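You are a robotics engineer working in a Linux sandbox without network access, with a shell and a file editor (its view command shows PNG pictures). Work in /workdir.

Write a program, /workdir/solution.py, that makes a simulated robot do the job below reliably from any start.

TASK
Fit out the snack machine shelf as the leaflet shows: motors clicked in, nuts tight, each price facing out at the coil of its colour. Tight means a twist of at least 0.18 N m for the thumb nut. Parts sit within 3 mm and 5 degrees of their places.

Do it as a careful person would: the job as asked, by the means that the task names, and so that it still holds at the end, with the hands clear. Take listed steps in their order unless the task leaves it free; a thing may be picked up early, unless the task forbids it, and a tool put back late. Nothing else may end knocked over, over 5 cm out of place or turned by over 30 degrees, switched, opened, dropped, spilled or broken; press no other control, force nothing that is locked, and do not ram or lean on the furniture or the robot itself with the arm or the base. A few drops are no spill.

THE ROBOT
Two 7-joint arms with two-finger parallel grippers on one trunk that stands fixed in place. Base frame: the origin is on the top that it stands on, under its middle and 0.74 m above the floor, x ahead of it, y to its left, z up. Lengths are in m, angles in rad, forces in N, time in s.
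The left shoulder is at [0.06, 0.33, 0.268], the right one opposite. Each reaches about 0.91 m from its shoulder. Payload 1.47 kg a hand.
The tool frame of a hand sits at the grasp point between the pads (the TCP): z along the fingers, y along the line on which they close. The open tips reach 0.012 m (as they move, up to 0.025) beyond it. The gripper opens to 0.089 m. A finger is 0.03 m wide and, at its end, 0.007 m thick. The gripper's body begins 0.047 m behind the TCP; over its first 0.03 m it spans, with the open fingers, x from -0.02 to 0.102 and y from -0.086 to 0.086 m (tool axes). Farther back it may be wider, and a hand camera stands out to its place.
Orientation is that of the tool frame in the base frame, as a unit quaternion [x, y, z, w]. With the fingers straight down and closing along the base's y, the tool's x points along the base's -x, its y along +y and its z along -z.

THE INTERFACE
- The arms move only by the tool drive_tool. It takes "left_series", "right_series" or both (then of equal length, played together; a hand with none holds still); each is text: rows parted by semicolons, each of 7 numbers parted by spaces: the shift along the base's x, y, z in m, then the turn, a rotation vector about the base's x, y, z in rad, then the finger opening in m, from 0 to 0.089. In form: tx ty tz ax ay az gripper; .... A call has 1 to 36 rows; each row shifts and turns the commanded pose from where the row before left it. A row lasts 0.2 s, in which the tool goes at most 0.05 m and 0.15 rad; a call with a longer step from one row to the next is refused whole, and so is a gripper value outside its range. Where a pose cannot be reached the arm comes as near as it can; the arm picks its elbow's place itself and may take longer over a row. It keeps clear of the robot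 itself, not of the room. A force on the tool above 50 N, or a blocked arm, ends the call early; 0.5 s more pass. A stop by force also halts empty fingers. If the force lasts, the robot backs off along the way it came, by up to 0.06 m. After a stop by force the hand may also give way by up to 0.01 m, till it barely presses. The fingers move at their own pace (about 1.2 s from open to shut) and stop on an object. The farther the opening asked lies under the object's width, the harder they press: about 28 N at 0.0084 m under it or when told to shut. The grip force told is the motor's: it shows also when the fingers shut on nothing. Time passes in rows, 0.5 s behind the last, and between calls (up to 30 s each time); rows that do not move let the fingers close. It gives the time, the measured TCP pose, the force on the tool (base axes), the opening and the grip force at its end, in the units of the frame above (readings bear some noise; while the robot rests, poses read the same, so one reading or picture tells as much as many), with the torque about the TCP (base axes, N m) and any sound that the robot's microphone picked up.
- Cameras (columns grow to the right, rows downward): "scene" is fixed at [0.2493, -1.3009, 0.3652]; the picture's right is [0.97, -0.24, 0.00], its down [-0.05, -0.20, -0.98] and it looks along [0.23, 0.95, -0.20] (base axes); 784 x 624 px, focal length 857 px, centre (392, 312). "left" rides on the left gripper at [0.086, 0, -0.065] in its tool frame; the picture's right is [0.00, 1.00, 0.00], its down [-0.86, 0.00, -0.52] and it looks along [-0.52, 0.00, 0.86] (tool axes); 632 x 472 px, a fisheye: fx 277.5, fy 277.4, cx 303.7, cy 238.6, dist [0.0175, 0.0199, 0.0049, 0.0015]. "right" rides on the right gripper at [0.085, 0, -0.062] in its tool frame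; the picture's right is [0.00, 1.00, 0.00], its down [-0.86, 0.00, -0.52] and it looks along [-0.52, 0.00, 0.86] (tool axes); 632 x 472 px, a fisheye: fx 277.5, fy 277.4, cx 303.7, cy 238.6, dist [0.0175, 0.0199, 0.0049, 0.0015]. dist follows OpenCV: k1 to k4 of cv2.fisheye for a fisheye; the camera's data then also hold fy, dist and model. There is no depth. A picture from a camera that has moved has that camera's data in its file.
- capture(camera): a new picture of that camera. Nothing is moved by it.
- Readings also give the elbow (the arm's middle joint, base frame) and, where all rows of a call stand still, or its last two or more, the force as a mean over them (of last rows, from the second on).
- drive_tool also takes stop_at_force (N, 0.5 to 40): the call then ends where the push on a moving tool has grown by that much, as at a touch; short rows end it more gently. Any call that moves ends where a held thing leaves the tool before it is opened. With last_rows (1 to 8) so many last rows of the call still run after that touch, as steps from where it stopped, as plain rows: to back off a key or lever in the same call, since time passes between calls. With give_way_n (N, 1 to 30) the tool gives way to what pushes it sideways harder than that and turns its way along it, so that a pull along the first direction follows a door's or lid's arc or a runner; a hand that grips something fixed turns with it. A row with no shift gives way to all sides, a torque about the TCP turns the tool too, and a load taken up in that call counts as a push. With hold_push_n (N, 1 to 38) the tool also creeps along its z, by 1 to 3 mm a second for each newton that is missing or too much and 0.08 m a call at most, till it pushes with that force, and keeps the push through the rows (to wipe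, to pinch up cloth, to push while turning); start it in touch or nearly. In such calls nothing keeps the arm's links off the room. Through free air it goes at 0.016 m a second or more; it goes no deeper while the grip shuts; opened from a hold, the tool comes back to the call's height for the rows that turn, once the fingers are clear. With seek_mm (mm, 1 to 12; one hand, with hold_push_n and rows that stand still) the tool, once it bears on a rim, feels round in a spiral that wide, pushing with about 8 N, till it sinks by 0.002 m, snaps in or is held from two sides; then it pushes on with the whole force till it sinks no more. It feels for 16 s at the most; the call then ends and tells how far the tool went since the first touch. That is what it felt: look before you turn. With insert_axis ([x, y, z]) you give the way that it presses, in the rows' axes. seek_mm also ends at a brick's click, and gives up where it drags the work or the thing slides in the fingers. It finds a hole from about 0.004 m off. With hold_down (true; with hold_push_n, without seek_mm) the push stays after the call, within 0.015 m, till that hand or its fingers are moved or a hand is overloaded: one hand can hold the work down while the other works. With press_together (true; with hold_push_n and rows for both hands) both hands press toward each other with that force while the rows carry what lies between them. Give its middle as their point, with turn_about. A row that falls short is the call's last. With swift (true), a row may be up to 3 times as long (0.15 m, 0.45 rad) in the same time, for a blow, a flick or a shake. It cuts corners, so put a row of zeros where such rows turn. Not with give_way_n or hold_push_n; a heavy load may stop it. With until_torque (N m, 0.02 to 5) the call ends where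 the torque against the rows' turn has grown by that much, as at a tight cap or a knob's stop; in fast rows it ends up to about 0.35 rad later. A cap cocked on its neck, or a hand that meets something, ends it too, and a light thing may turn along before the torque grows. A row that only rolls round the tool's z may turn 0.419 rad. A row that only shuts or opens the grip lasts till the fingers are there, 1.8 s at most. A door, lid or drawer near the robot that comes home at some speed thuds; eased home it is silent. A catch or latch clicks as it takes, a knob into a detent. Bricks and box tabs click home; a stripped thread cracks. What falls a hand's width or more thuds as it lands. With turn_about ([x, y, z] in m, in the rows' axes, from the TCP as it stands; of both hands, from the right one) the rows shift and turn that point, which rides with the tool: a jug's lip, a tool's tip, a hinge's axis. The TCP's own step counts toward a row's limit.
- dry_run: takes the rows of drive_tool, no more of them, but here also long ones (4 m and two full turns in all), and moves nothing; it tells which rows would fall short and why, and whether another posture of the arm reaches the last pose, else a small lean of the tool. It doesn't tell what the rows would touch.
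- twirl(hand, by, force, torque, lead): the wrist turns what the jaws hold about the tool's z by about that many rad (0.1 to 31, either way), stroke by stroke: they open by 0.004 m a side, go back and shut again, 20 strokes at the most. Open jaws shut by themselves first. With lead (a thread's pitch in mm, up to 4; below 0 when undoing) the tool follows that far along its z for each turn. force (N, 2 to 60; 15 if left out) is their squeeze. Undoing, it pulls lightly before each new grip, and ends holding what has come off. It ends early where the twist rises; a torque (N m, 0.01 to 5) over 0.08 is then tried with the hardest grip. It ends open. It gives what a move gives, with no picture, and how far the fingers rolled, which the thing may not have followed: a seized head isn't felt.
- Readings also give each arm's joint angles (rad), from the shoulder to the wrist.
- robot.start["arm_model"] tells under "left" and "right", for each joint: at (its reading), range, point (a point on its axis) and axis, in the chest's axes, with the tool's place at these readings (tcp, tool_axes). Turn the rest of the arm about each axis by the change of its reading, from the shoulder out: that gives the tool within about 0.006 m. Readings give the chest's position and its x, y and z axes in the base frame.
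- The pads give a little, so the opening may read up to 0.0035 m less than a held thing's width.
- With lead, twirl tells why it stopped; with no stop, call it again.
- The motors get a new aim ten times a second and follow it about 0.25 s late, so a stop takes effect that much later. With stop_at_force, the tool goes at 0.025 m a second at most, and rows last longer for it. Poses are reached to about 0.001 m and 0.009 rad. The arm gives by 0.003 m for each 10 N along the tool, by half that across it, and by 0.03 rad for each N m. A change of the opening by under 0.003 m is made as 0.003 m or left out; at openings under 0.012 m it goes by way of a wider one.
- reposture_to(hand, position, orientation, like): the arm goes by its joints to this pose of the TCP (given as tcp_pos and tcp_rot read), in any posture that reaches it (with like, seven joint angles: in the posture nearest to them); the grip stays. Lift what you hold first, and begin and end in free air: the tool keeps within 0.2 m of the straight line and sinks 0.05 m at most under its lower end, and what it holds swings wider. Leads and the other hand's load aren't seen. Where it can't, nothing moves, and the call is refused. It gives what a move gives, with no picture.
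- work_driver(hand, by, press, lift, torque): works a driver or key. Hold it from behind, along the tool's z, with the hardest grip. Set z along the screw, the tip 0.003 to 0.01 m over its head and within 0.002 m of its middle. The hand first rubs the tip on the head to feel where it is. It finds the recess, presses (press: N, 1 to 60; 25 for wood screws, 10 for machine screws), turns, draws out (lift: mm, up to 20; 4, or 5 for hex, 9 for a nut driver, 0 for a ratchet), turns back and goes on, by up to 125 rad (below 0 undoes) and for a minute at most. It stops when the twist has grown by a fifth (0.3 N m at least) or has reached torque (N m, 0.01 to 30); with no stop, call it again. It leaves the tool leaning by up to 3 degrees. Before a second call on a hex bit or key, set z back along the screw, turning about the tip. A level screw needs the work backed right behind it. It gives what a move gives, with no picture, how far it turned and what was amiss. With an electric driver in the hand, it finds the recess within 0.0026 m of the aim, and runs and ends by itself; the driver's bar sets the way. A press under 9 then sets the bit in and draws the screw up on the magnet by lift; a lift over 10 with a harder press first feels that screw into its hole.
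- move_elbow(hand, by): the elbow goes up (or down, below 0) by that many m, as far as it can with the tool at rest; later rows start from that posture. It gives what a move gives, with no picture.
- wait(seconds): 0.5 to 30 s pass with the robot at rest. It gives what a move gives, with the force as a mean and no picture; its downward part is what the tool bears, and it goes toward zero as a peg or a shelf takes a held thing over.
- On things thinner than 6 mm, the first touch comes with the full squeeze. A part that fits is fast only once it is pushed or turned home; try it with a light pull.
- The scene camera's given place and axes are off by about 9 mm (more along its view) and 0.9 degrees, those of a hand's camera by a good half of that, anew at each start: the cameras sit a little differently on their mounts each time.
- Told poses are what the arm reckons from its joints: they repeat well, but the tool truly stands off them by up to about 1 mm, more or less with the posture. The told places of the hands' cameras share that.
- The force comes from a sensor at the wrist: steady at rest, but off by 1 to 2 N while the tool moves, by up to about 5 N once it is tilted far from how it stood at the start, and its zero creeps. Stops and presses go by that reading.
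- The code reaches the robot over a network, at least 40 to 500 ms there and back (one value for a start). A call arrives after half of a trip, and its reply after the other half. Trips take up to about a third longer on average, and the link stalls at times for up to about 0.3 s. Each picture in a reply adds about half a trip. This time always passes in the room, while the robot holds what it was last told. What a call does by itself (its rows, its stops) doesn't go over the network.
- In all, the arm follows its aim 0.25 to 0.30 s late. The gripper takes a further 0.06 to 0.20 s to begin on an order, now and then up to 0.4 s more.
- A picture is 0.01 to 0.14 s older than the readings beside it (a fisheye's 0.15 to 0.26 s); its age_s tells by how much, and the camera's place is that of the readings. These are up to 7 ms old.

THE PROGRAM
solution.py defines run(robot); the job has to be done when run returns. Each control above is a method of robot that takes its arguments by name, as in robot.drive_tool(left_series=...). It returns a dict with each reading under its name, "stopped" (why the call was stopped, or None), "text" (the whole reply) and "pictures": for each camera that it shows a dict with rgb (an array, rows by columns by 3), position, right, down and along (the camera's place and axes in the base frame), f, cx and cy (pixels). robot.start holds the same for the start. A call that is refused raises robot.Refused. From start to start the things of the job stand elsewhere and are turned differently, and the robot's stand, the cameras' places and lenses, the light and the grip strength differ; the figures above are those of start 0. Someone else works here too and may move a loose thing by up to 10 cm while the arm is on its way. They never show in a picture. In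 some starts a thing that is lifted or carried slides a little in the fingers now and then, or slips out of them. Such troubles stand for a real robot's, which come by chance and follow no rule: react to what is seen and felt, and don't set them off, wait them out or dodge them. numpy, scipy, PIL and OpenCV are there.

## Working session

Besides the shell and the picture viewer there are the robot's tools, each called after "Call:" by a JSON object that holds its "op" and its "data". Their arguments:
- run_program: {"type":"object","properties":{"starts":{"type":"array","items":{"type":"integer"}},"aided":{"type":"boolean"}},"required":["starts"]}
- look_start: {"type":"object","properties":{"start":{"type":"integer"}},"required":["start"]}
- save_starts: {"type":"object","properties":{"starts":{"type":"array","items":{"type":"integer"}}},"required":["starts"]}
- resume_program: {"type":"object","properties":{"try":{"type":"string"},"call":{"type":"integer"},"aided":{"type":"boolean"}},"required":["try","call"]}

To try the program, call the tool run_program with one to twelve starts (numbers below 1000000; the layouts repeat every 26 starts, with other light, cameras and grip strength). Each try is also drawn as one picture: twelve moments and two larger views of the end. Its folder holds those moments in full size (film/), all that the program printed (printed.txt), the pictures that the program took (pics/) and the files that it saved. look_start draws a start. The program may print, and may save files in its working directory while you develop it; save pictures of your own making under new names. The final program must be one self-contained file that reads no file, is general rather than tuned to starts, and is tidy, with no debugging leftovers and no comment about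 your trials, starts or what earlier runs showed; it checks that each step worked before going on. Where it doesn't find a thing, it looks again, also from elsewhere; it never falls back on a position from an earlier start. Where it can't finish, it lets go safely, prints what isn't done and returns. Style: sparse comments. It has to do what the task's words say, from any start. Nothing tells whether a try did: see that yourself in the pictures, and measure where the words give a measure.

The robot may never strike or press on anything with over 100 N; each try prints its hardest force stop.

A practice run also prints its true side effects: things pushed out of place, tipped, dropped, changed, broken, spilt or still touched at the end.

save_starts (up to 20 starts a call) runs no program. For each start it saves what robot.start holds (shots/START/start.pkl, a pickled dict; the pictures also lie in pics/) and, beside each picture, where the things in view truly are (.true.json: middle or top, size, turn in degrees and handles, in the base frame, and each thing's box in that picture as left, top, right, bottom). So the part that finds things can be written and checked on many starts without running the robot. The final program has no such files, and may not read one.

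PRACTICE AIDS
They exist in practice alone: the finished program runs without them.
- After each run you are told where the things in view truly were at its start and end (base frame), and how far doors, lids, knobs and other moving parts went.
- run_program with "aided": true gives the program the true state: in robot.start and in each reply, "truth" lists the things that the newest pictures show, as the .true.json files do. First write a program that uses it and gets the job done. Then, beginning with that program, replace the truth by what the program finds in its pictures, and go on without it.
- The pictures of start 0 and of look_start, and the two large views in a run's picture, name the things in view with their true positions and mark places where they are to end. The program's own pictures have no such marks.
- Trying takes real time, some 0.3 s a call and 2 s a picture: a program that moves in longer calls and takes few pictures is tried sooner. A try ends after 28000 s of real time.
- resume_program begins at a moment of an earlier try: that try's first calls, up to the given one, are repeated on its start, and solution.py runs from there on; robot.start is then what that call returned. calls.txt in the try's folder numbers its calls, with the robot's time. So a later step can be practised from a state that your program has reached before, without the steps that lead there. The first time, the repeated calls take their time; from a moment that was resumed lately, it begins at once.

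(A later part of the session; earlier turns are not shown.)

View /workdir/v/a.png

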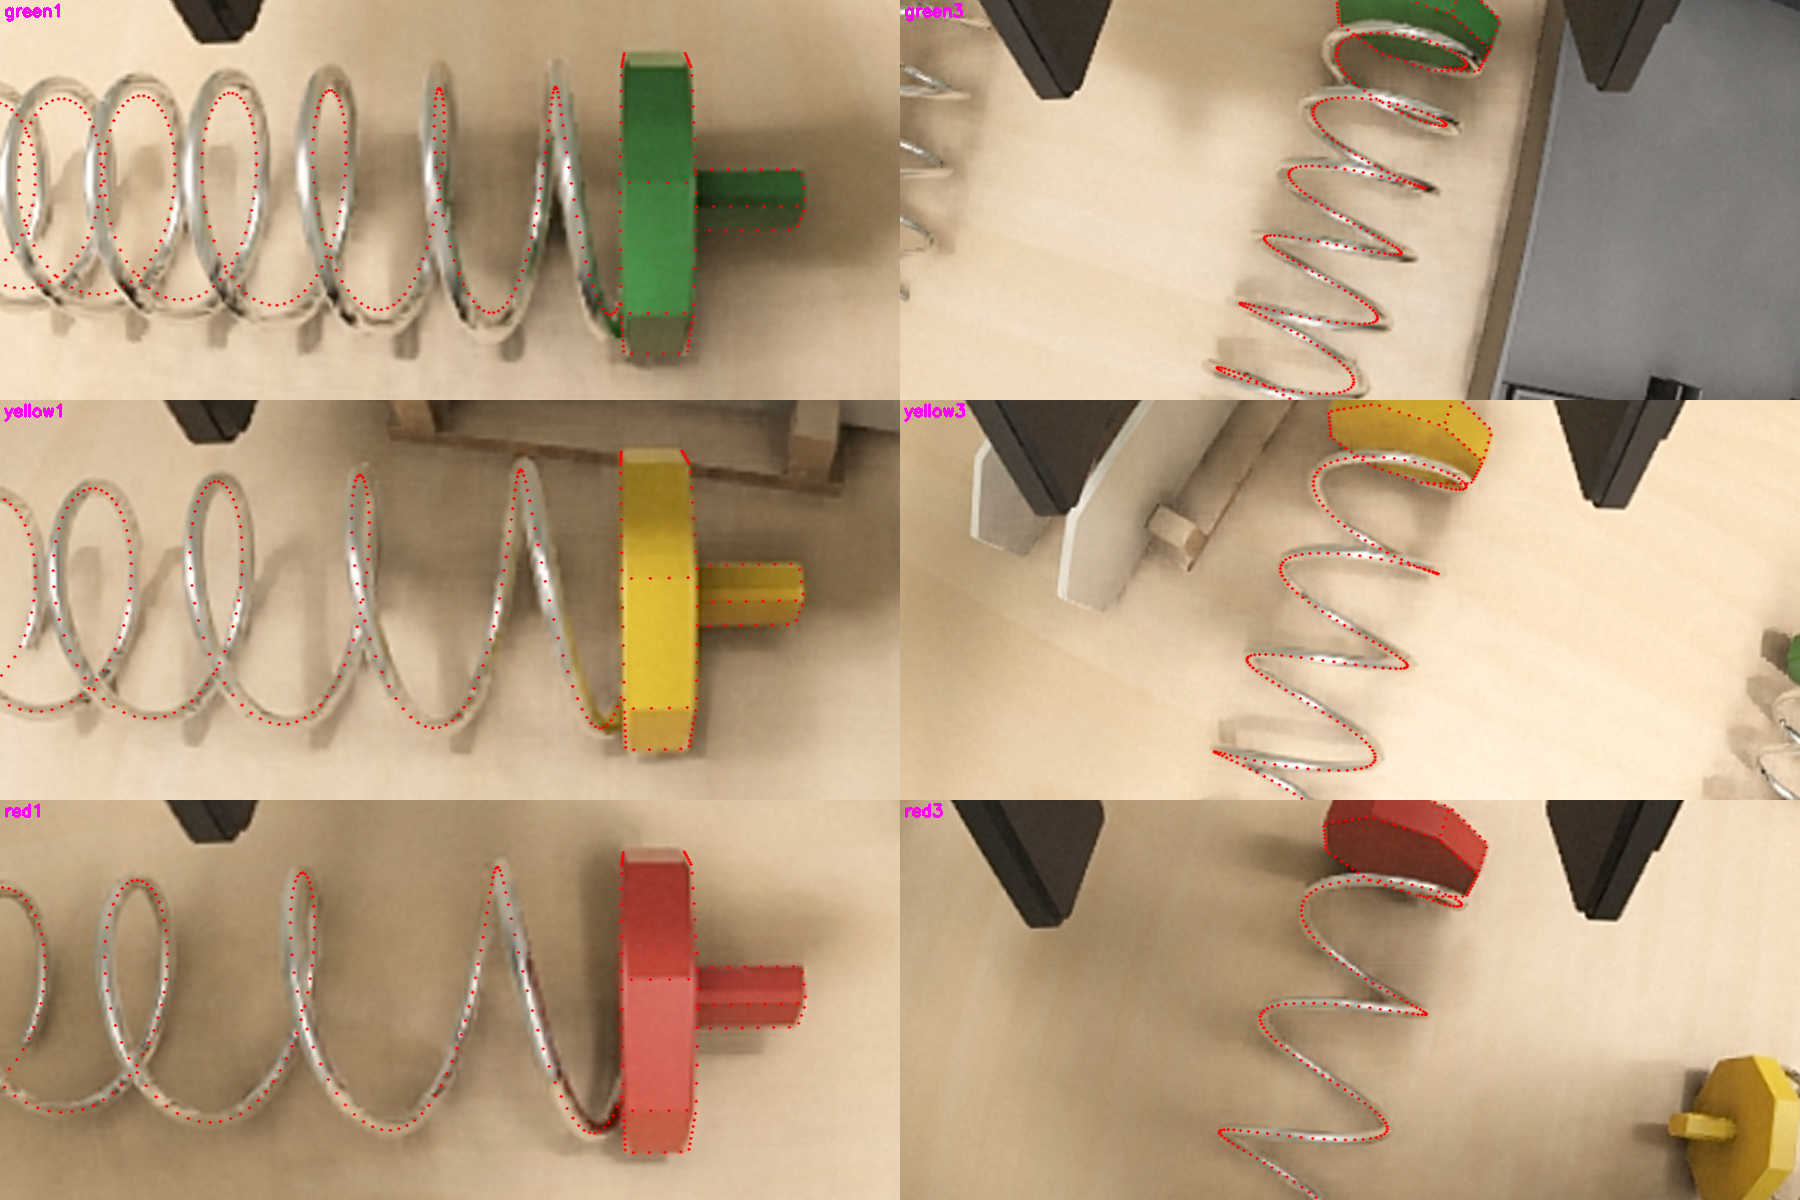

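```bash
cd /workdir; ls; ls dev src runs; wc -l src/* dev/*.py; cat src/a_math.py
```

```text
__pycache__
dev
pics
runs
shots
solution.py
src
start0
v
dev:
base.py
build.sh
coilT.pkl
e1.py
e2.py
e3.py
e4.py
e4r.py
e5r.py
kin0.py
lf.py
lf2.py
m1.pkl
m1.py
m2.pkl
m2.py
m3.pkl
m3.py
m4.py
m5.py
meas.py
mont.py
ov.py
pk.py
rect.py

runs:
002_start1
004_start1
005_start2
006_start8
007_start20
008_start20

src:
a_math.py
b_shape.py
c_kin.py
   74 src/a_math.py
   97 src/b_shape.py
   62 src/c_kin.py
   39 dev/base.py
   20 dev/e1.py
   29 dev/e2.py
   41 dev/e3.py
   38 dev/e4.py
   29 dev/e4r.py
   30 dev/e5r.py
   14 dev/kin0.py
   22 dev/lf.py
   20 dev/lf2.py
   14 dev/m1.py
   21 dev/m2.py
   31 dev/m3.py
   46 dev/m4.py
   30 dev/m5.py
  139 dev/meas.py
   13 dev/mont.py
   35 dev/ov.py
   12 dev/pk.py
   17 dev/rect.py
  873 total
"""Fit out the snack machine shelf: dividers, motors, coils, cover, thumb nuts, price tags."""
import itertools

import cv2
import numpy as np
from scipy.spatial import ConvexHull
from scipy.spatial.transform import Rotation

MM = 0.001
X, Y, Z = np.eye(3)


# ---------------------------------------------------------------- frames

def frame(rotation=np.eye(3), origin=(0, 0, 0)):
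    T = np.eye(4)
    T[:3, :3] = rotation
    T[:3, 3] = origin
    return T


def shift(x=0.0, y=0.0, z=0.0):
    return frame(origin=(x, y, z))


def turn(axis, angle):
    return frame(Rotation.from_rotvec(np.asarray(axis, float) * angle).as_matrix())


def twist(v):
    return frame(Rotation.from_rotvec(v[3:]).as_matrix(), v[:3])


def untwist(T):
    return np.r_[T[:3, 3], Rotation.from_matrix(T[:3, :3]).as_rotvec()]


def inv(T):
    return frame(T[:3, :3].T, -T[:3, :3].T @ T[:3, 3])


def carry(T, points):
    return np.asarray(points, float) @ T[:3, :3].T + T[:3, 3]


def moved(T, by):
    return shift(*by) @ T


def unit(v):
    v = np.asarray(v, float)
    return v / np.maximum(np.linalg.norm(v, axis=-1, keepdims=True), 1e-12)


def norm(v):
    return np.linalg.norm(v, axis=-1)


def wrap(angle):
    return (angle + np.pi) % (2 * np.pi) - np.pi


def heading(T):
    return np.arctan2(T[1, 0], T[0, 0])


def planar(x, y, yaw):
    return shift(x, y) @ turn(Z, yaw)


def hanging(position, yaw, lean=0.0):
    """Tool pose with the fingers down; the camera is on the side that yaw points to and rises with lean."""
    return shift(*position) @ turn(Z, yaw) @ turn(X, np.pi) @ turn(Y, lean)
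```

```bash
cd /workdir; cat src/b_shape.py src/c_kin.py; cat dev/e4.py
```

```text
# ---------------------------------------------------------------- shapes

class Solid:
    """A convex body, given by its corners in mm."""

    def __init__(self, corners, colour):
        self.corners, self.colour = np.array(corners, float) * MM, colour
        hull = ConvexHull(self.corners)
        self.triangles, self.normals = self.corners[hull.simplices], hull.equations[:, :3]
        first = np.unique(np.round(hull.equations, 6) + 0.0, axis=0, return_index=True)[1]
        self.planes = hull.equations[np.sort(first)]
        on = np.abs(self.corners @ self.planes[:, :3].T + self.planes[:, 3]) < 1e-7
        self.edges = [(*np.flatnonzero(on[:, i] & on[:, j])[:2], i, j)
                      for i, j in itertools.combinations(range(len(self.planes)), 2)
                      if (on[:, i] & on[:, j]).sum() > 1]


def box(xs, ys, zs, colour):
    return Solid(list(itertools.product(xs, ys, zs)), colour)


def prism(outline, axis, span, colour):
    return Solid([np.insert(np.array(p, float), axis, s) for s in span for p in outline], colour)


def ring(radius, count, centre=(0, 0), phase=0.0):
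    angles = (np.arange(count) + phase) * 2 * np.pi / count
    return np.c_[np.cos(angles), np.sin(angles)] * radius + centre


class Shape:
    """Convex solids and a wire, sampled along their edges and over their faces."""

    def __init__(self, solids, step=3.0, wire=None, wire_radius=0.0):
        self.solids = solids
        self.corners = np.vstack([s.corners for s in solids])
        self.planes = np.vstack([s.planes for s in solids])
        self.starts = np.cumsum([0] + [len(s.planes) for s in solids[:-1]])
        self.sample_edges(step * MM)
        self.sample_faces(2 * step * MM)
        self.wire = np.zeros((0, 3)) if wire is None else wire * MM
        self.wire_radius = wire_radius * MM
        self.cloud = np.vstack([self.corners, self.points, self.patches, self.wire])
        self.middle = (self.cloud.min(0) + self.cloud.max(0)) / 2
        self.radius = norm(self.cloud - self.middle).max()

    def sample_edges(self, step):
        rows, offset = [], 0
        for s in self.solids:
            for a, b, i, j in s.edges:
                length = norm(s.corners[a] - s.corners[b])
                count = int(round(length / step)) or int(length > 0.9 * MM)
                rows += [[a + offset, b + offset, (k + 0.5) / count, *s.planes[i, :3], *s.planes[j, :3]]
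                         for k in range(count)]
            offset += len(s.corners)
        rows = np.array(rows)
        a, b = self.corners[rows[:, 0].astype(int)], self.corners[rows[:, 1].astype(int)]
        points, n1, n2 = a + (b - a) * rows[:, 2:3], rows[:, 3:6], rows[:, 6:9]
        bend = (n1 * n2).sum(1, keepdims=True)
        out1, out2, e = unit(n2 - bend * n1), unit(n1 - bend * n2), 0.05 * MM
        flush = [self.inside(points + e * (out - n)) & ~self.inside(points + e * (out + n))
                 for out, n in ((out1, n1), (out2, n2))]
        buried = self.inside(points + e * (n1 - out1)) & self.inside(points + e * (n2 - out2))
        keep = ~(flush[0] | flush[1] | buried)
        self.rows, self.points, self.tangents = rows[keep, :3], points[keep], unit(b - a)[keep]
        self.sides, self.sharp = np.stack([n1, n2], 1)[keep], bend[keep, 0] < 0.8

    def sample_faces(self, step):
        random, found = np.random.default_rng(0), []
        for s in self.solids:
            sides = s.triangles[:, 1:] - s.triangles[:, :1]
            areas = norm(np.cross(sides[:, 0], sides[:, 1])) / 2
            count = int(areas.sum() / step ** 2) + 1
            pick = np.searchsorted(np.cumsum(areas), (np.arange(count) + 0.5) / count * areas.sum())
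            points = np.einsum('nk,nkd->nd', random.dirichlet((1, 1, 1), count), s.triangles[pick])
            found.append(np.c_[points, s.normals[pick], np.full(count, s.colour)])
        found = np.vstack(found)
        found = found[~self.inside(found[:, :3] + 0.05 * MM * found[:, 3:6])]
        self.patches, self.patch_normals, self.patch_colours = found[:, :3], found[:, 3:6], found[:, 6].astype(int)

    def gap(self, points):
        """A lower bound of the distance from each point to the solids; negative inside."""
        heights = points @ self.planes[:, :3].T + self.planes[:, 3]
        return np.maximum.reduceat(heights, self.starts, axis=1).min(1)

    def inside(self, points):
        return self.gap(points) < 0

    def hides(self, eye, points, grown=-0.06 * MM):
        near = self.planes[:, :3] @ eye + self.planes[:, 3] - grown
        far = points @ self.planes[:, :3].T + self.planes[:, 3] - grown
        cut = near / np.where(np.abs(near - far) < 1e-12, 1e-12, near - far)
        enter = np.where(near > 0, np.where(far > 0, 2.0, cut), 0.0)
        leave = np.where((near <= 0) & (far > 0), cut, 1.0)
        return (np.maximum.reduceat(enter, self.starts, axis=1) < np.minimum.reduceat(leave, self.starts, axis=1)).any(1)


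# ---------------------------------------------------------------- arm kinematics

def spin(axis, angles):
    K = np.cross(np.eye(3), axis)
    return np.eye(3) + np.sin(angles)[:, None, None] * K + (1 - np.cos(angles))[:, None, None] * (K @ K)


class Chain:
    def __init__(self, model, chest):
        self.at = np.array(model['at'])
        self.range = np.array(model['range'])
        self.points = carry(chest, model['point'])
        self.axes = unit(model['axis']) @ chest[:3, :3].T
        self.tool = chest @ frame(Rotation.from_matrix(np.array(model['tool_axes']).T).as_matrix(), model['tcp'])
        self.shoulder = self.points[0]
        self.sense = np.sign(self.axes[0, 2])

    def forward(self, q):
        q = np.atleast_2d(q) - self.at
        R, t = np.tile(np.eye(3), (len(q), 1, 1)), np.zeros((len(q), 3))
        points, axes = [], []
        for i in range(7):
            points.append(R @ self.points[i] + t)
            axes.append(R @ self.axes[i])
            R = R @ spin(self.axes[i], q[:, i])
            t = points[-1] - R @ self.points[i]
        T = np.tile(np.eye(4), (len(q), 1, 1))
        T[:, :3, :3] = R @ self.tool[:3, :3]
        T[:, :3, 3] = R @ self.tool[:3, 3] + t
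        return T, np.stack(points, 1), np.stack(axes, 1)

    def settle(self, goals, q, rounds=30):
        """Newton steps toward the goals with the elbow's swing (third joint) held."""
        q, free = np.array(q, float), [0, 1, 3, 4, 5, 6]
        for _ in range(rounds):
            T, points, axes = self.forward(q)
            swing = Rotation.from_matrix(goals[:, :3, :3] @ T[:, :3, :3].transpose(0, 2, 1)).as_rotvec()
            error = np.c_[goals[:, :3, 3] - T[:, :3, 3], 0.2 * swing]
            miss = norm(error)
            if miss.max() < 1e-5:
                break
            J = np.concatenate([np.cross(axes, T[:, None, :3, 3] - points), 0.2 * axes], 2)[:, free]
            step = np.linalg.solve(J @ J.transpose(0, 2, 1) + 1e-4 * np.eye(6), J @ error[..., None])[..., 0]
            q[:, free] += step / np.maximum(1, np.abs(step).max(1, keepdims=True) / 0.4)
        return q, miss < 5e-4

    def seeds(self, goals, swing, wrist):
        reach = goals[:, :3, 3] - 0.2 * goals[:, :3, 2] - self.shoulder
        azimuth = np.arctan2(reach[:, 1], reach[:, 0])
        far = np.clip(np.hypot(reach[:, 0], reach[:, 1]), 0.2, 0.75)
        q = np.zeros((len(goals), 7))
        q[:, 0] = self.sense * azimuth - swing * 0.8
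        q[:, 1], q[:, 2], q[:, 3] = 2.6 * far - 1.15, swing, 3.4 - 2.6 * far
        q[:, 4], q[:, 5] = wrist, 1.0
        rest = self.forward(q)[0][:, :3, :3].transpose(0, 2, 1) @ goals[:, :3, :3]
        q[:, 6] = self.sense * np.arctan2(rest[:, 1, 0] - rest[:, 0, 1], rest[:, 0, 0] + rest[:, 1, 1])
        return q

    def room(self, q):
        return np.minimum(q - self.range[:, 0], self.range[:, 1] - q)

import pickle
class Dev:
    def __init__(s,robot):
        s.r=robot; s.last=dict(robot.start)
        chest=frame(np.array(robot.start['chest axes']).T,robot.start['chest position'])
        s.ch={h:Chain(robot.start['arm_model'][h],chest) for h in('left','right')}
        s.g={h:.089 for h in s.ch}
    def T(s,h): return frame(Rotation.from_quat(s.last[h+'_tcp_rot']).as_matrix(),s.last[h+'_tcp_pos'])
    def q(s,h): return np.array(s.last[h+'_joint angles'])
    def ik(s,h,G):
        c=s.ch[h]; sw=np.array([0,.4,-.4,.8,-.8,1.2,-1.2]);Gs=np.tile(G,(len(sw),1,1))
        q,ok=c.settle(Gs,c.seeds(Gs,sw,0)); q[:,[0,4,6]]=wrap(q[:,[0,4,6]])
        r=c.room(q).min(1); cost=sw**2+.1*q[:,4]**2+10*np.maximum(0,.4-r)**2+1e3*((r<0)|~ok)
        i=cost.argmin()
        if cost[i]>100: print('no ik',G[:3,3]); return None
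        return q[i]
    def rep(s,h,G):
        q=s.ik(h,G); t0=s.last['time']
        if q is None: return False
        try: d=s.r.reposture_to(hand=h,position=G[:3,3].tolist(),orientation=Rotation.from_matrix(G[:3,:3]).as_quat().tolist(),like=q.tolist())
        except s.r.Refused as e: print('refused',e,q.round(2)); return False
        s.last.update(d); print('rep',h,'%.1fs'%(d['time']-t0),d['stopped'],'q',q.round(2),'dq',(s.q(h)-q).round(2),'err',(untwist(inv(G)@s.T(h))*1000).round(1)); return True
    def rows(s,h,rows,**k):
        d=s.r.drive_tool(**{h+'_series':';'.join(' '.join('%.5f'%v for v in r) for r in rows)},**k); s.last.update(d); s.g[h]=rows[-1][6]; return d
    def go(s,h,G,g=None,**k):
        T=s.T(h); dp=G[:3,3]-T[:3,3]; dr=Rotation.from_matrix(G[:3,:3]@T[:3,:3].T).as_rotvec(); g=s.g[h] if g is None else g
        n=int(max(1,np.ceil(norm(dp)/.03),np.ceil(norm(dr)/.12))); q0=s.q(h)
        d=s.rows(h,[[*dp/n,*dr/n,g]]*n,**k); print('go',h,d['stopped'],'q',s.q(h).round(2),'err',(untwist(inv(G)@s.T(h))*1000).round(1)); return d
    def grip(s,h,g): return s.rows(h,[[0]*6+[g]])
    def cap(s,h,name):
        s.last.update(s.r.wait(seconds=.5)); d=s.r.capture(camera=h)
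        pickle.dump(dict(pic=d['pictures'][h],hand=h,truth=d.get('truth'),last={k:v for k,v in s.last.items() if k not in('pictures','arm_model')}),open(name+'.pkl','wb'))
        return d
MOUNT=frame(np.array([[0,1,0],[-.856,0,-.517],[-.517,0,.856]]).T,(.086,0,-.065))
MOUNT[:3,:3]=Rotation.from_matrix(MOUNT[:3,:3]).as_matrix()
def aim(pt,yaw,lean,dist):
    T=hanging((0,0,0),yaw,lean); C=T@MOUNT
    return moved(T,np.array(pt)-C[:3,2]*dist-C[:3,3])
```

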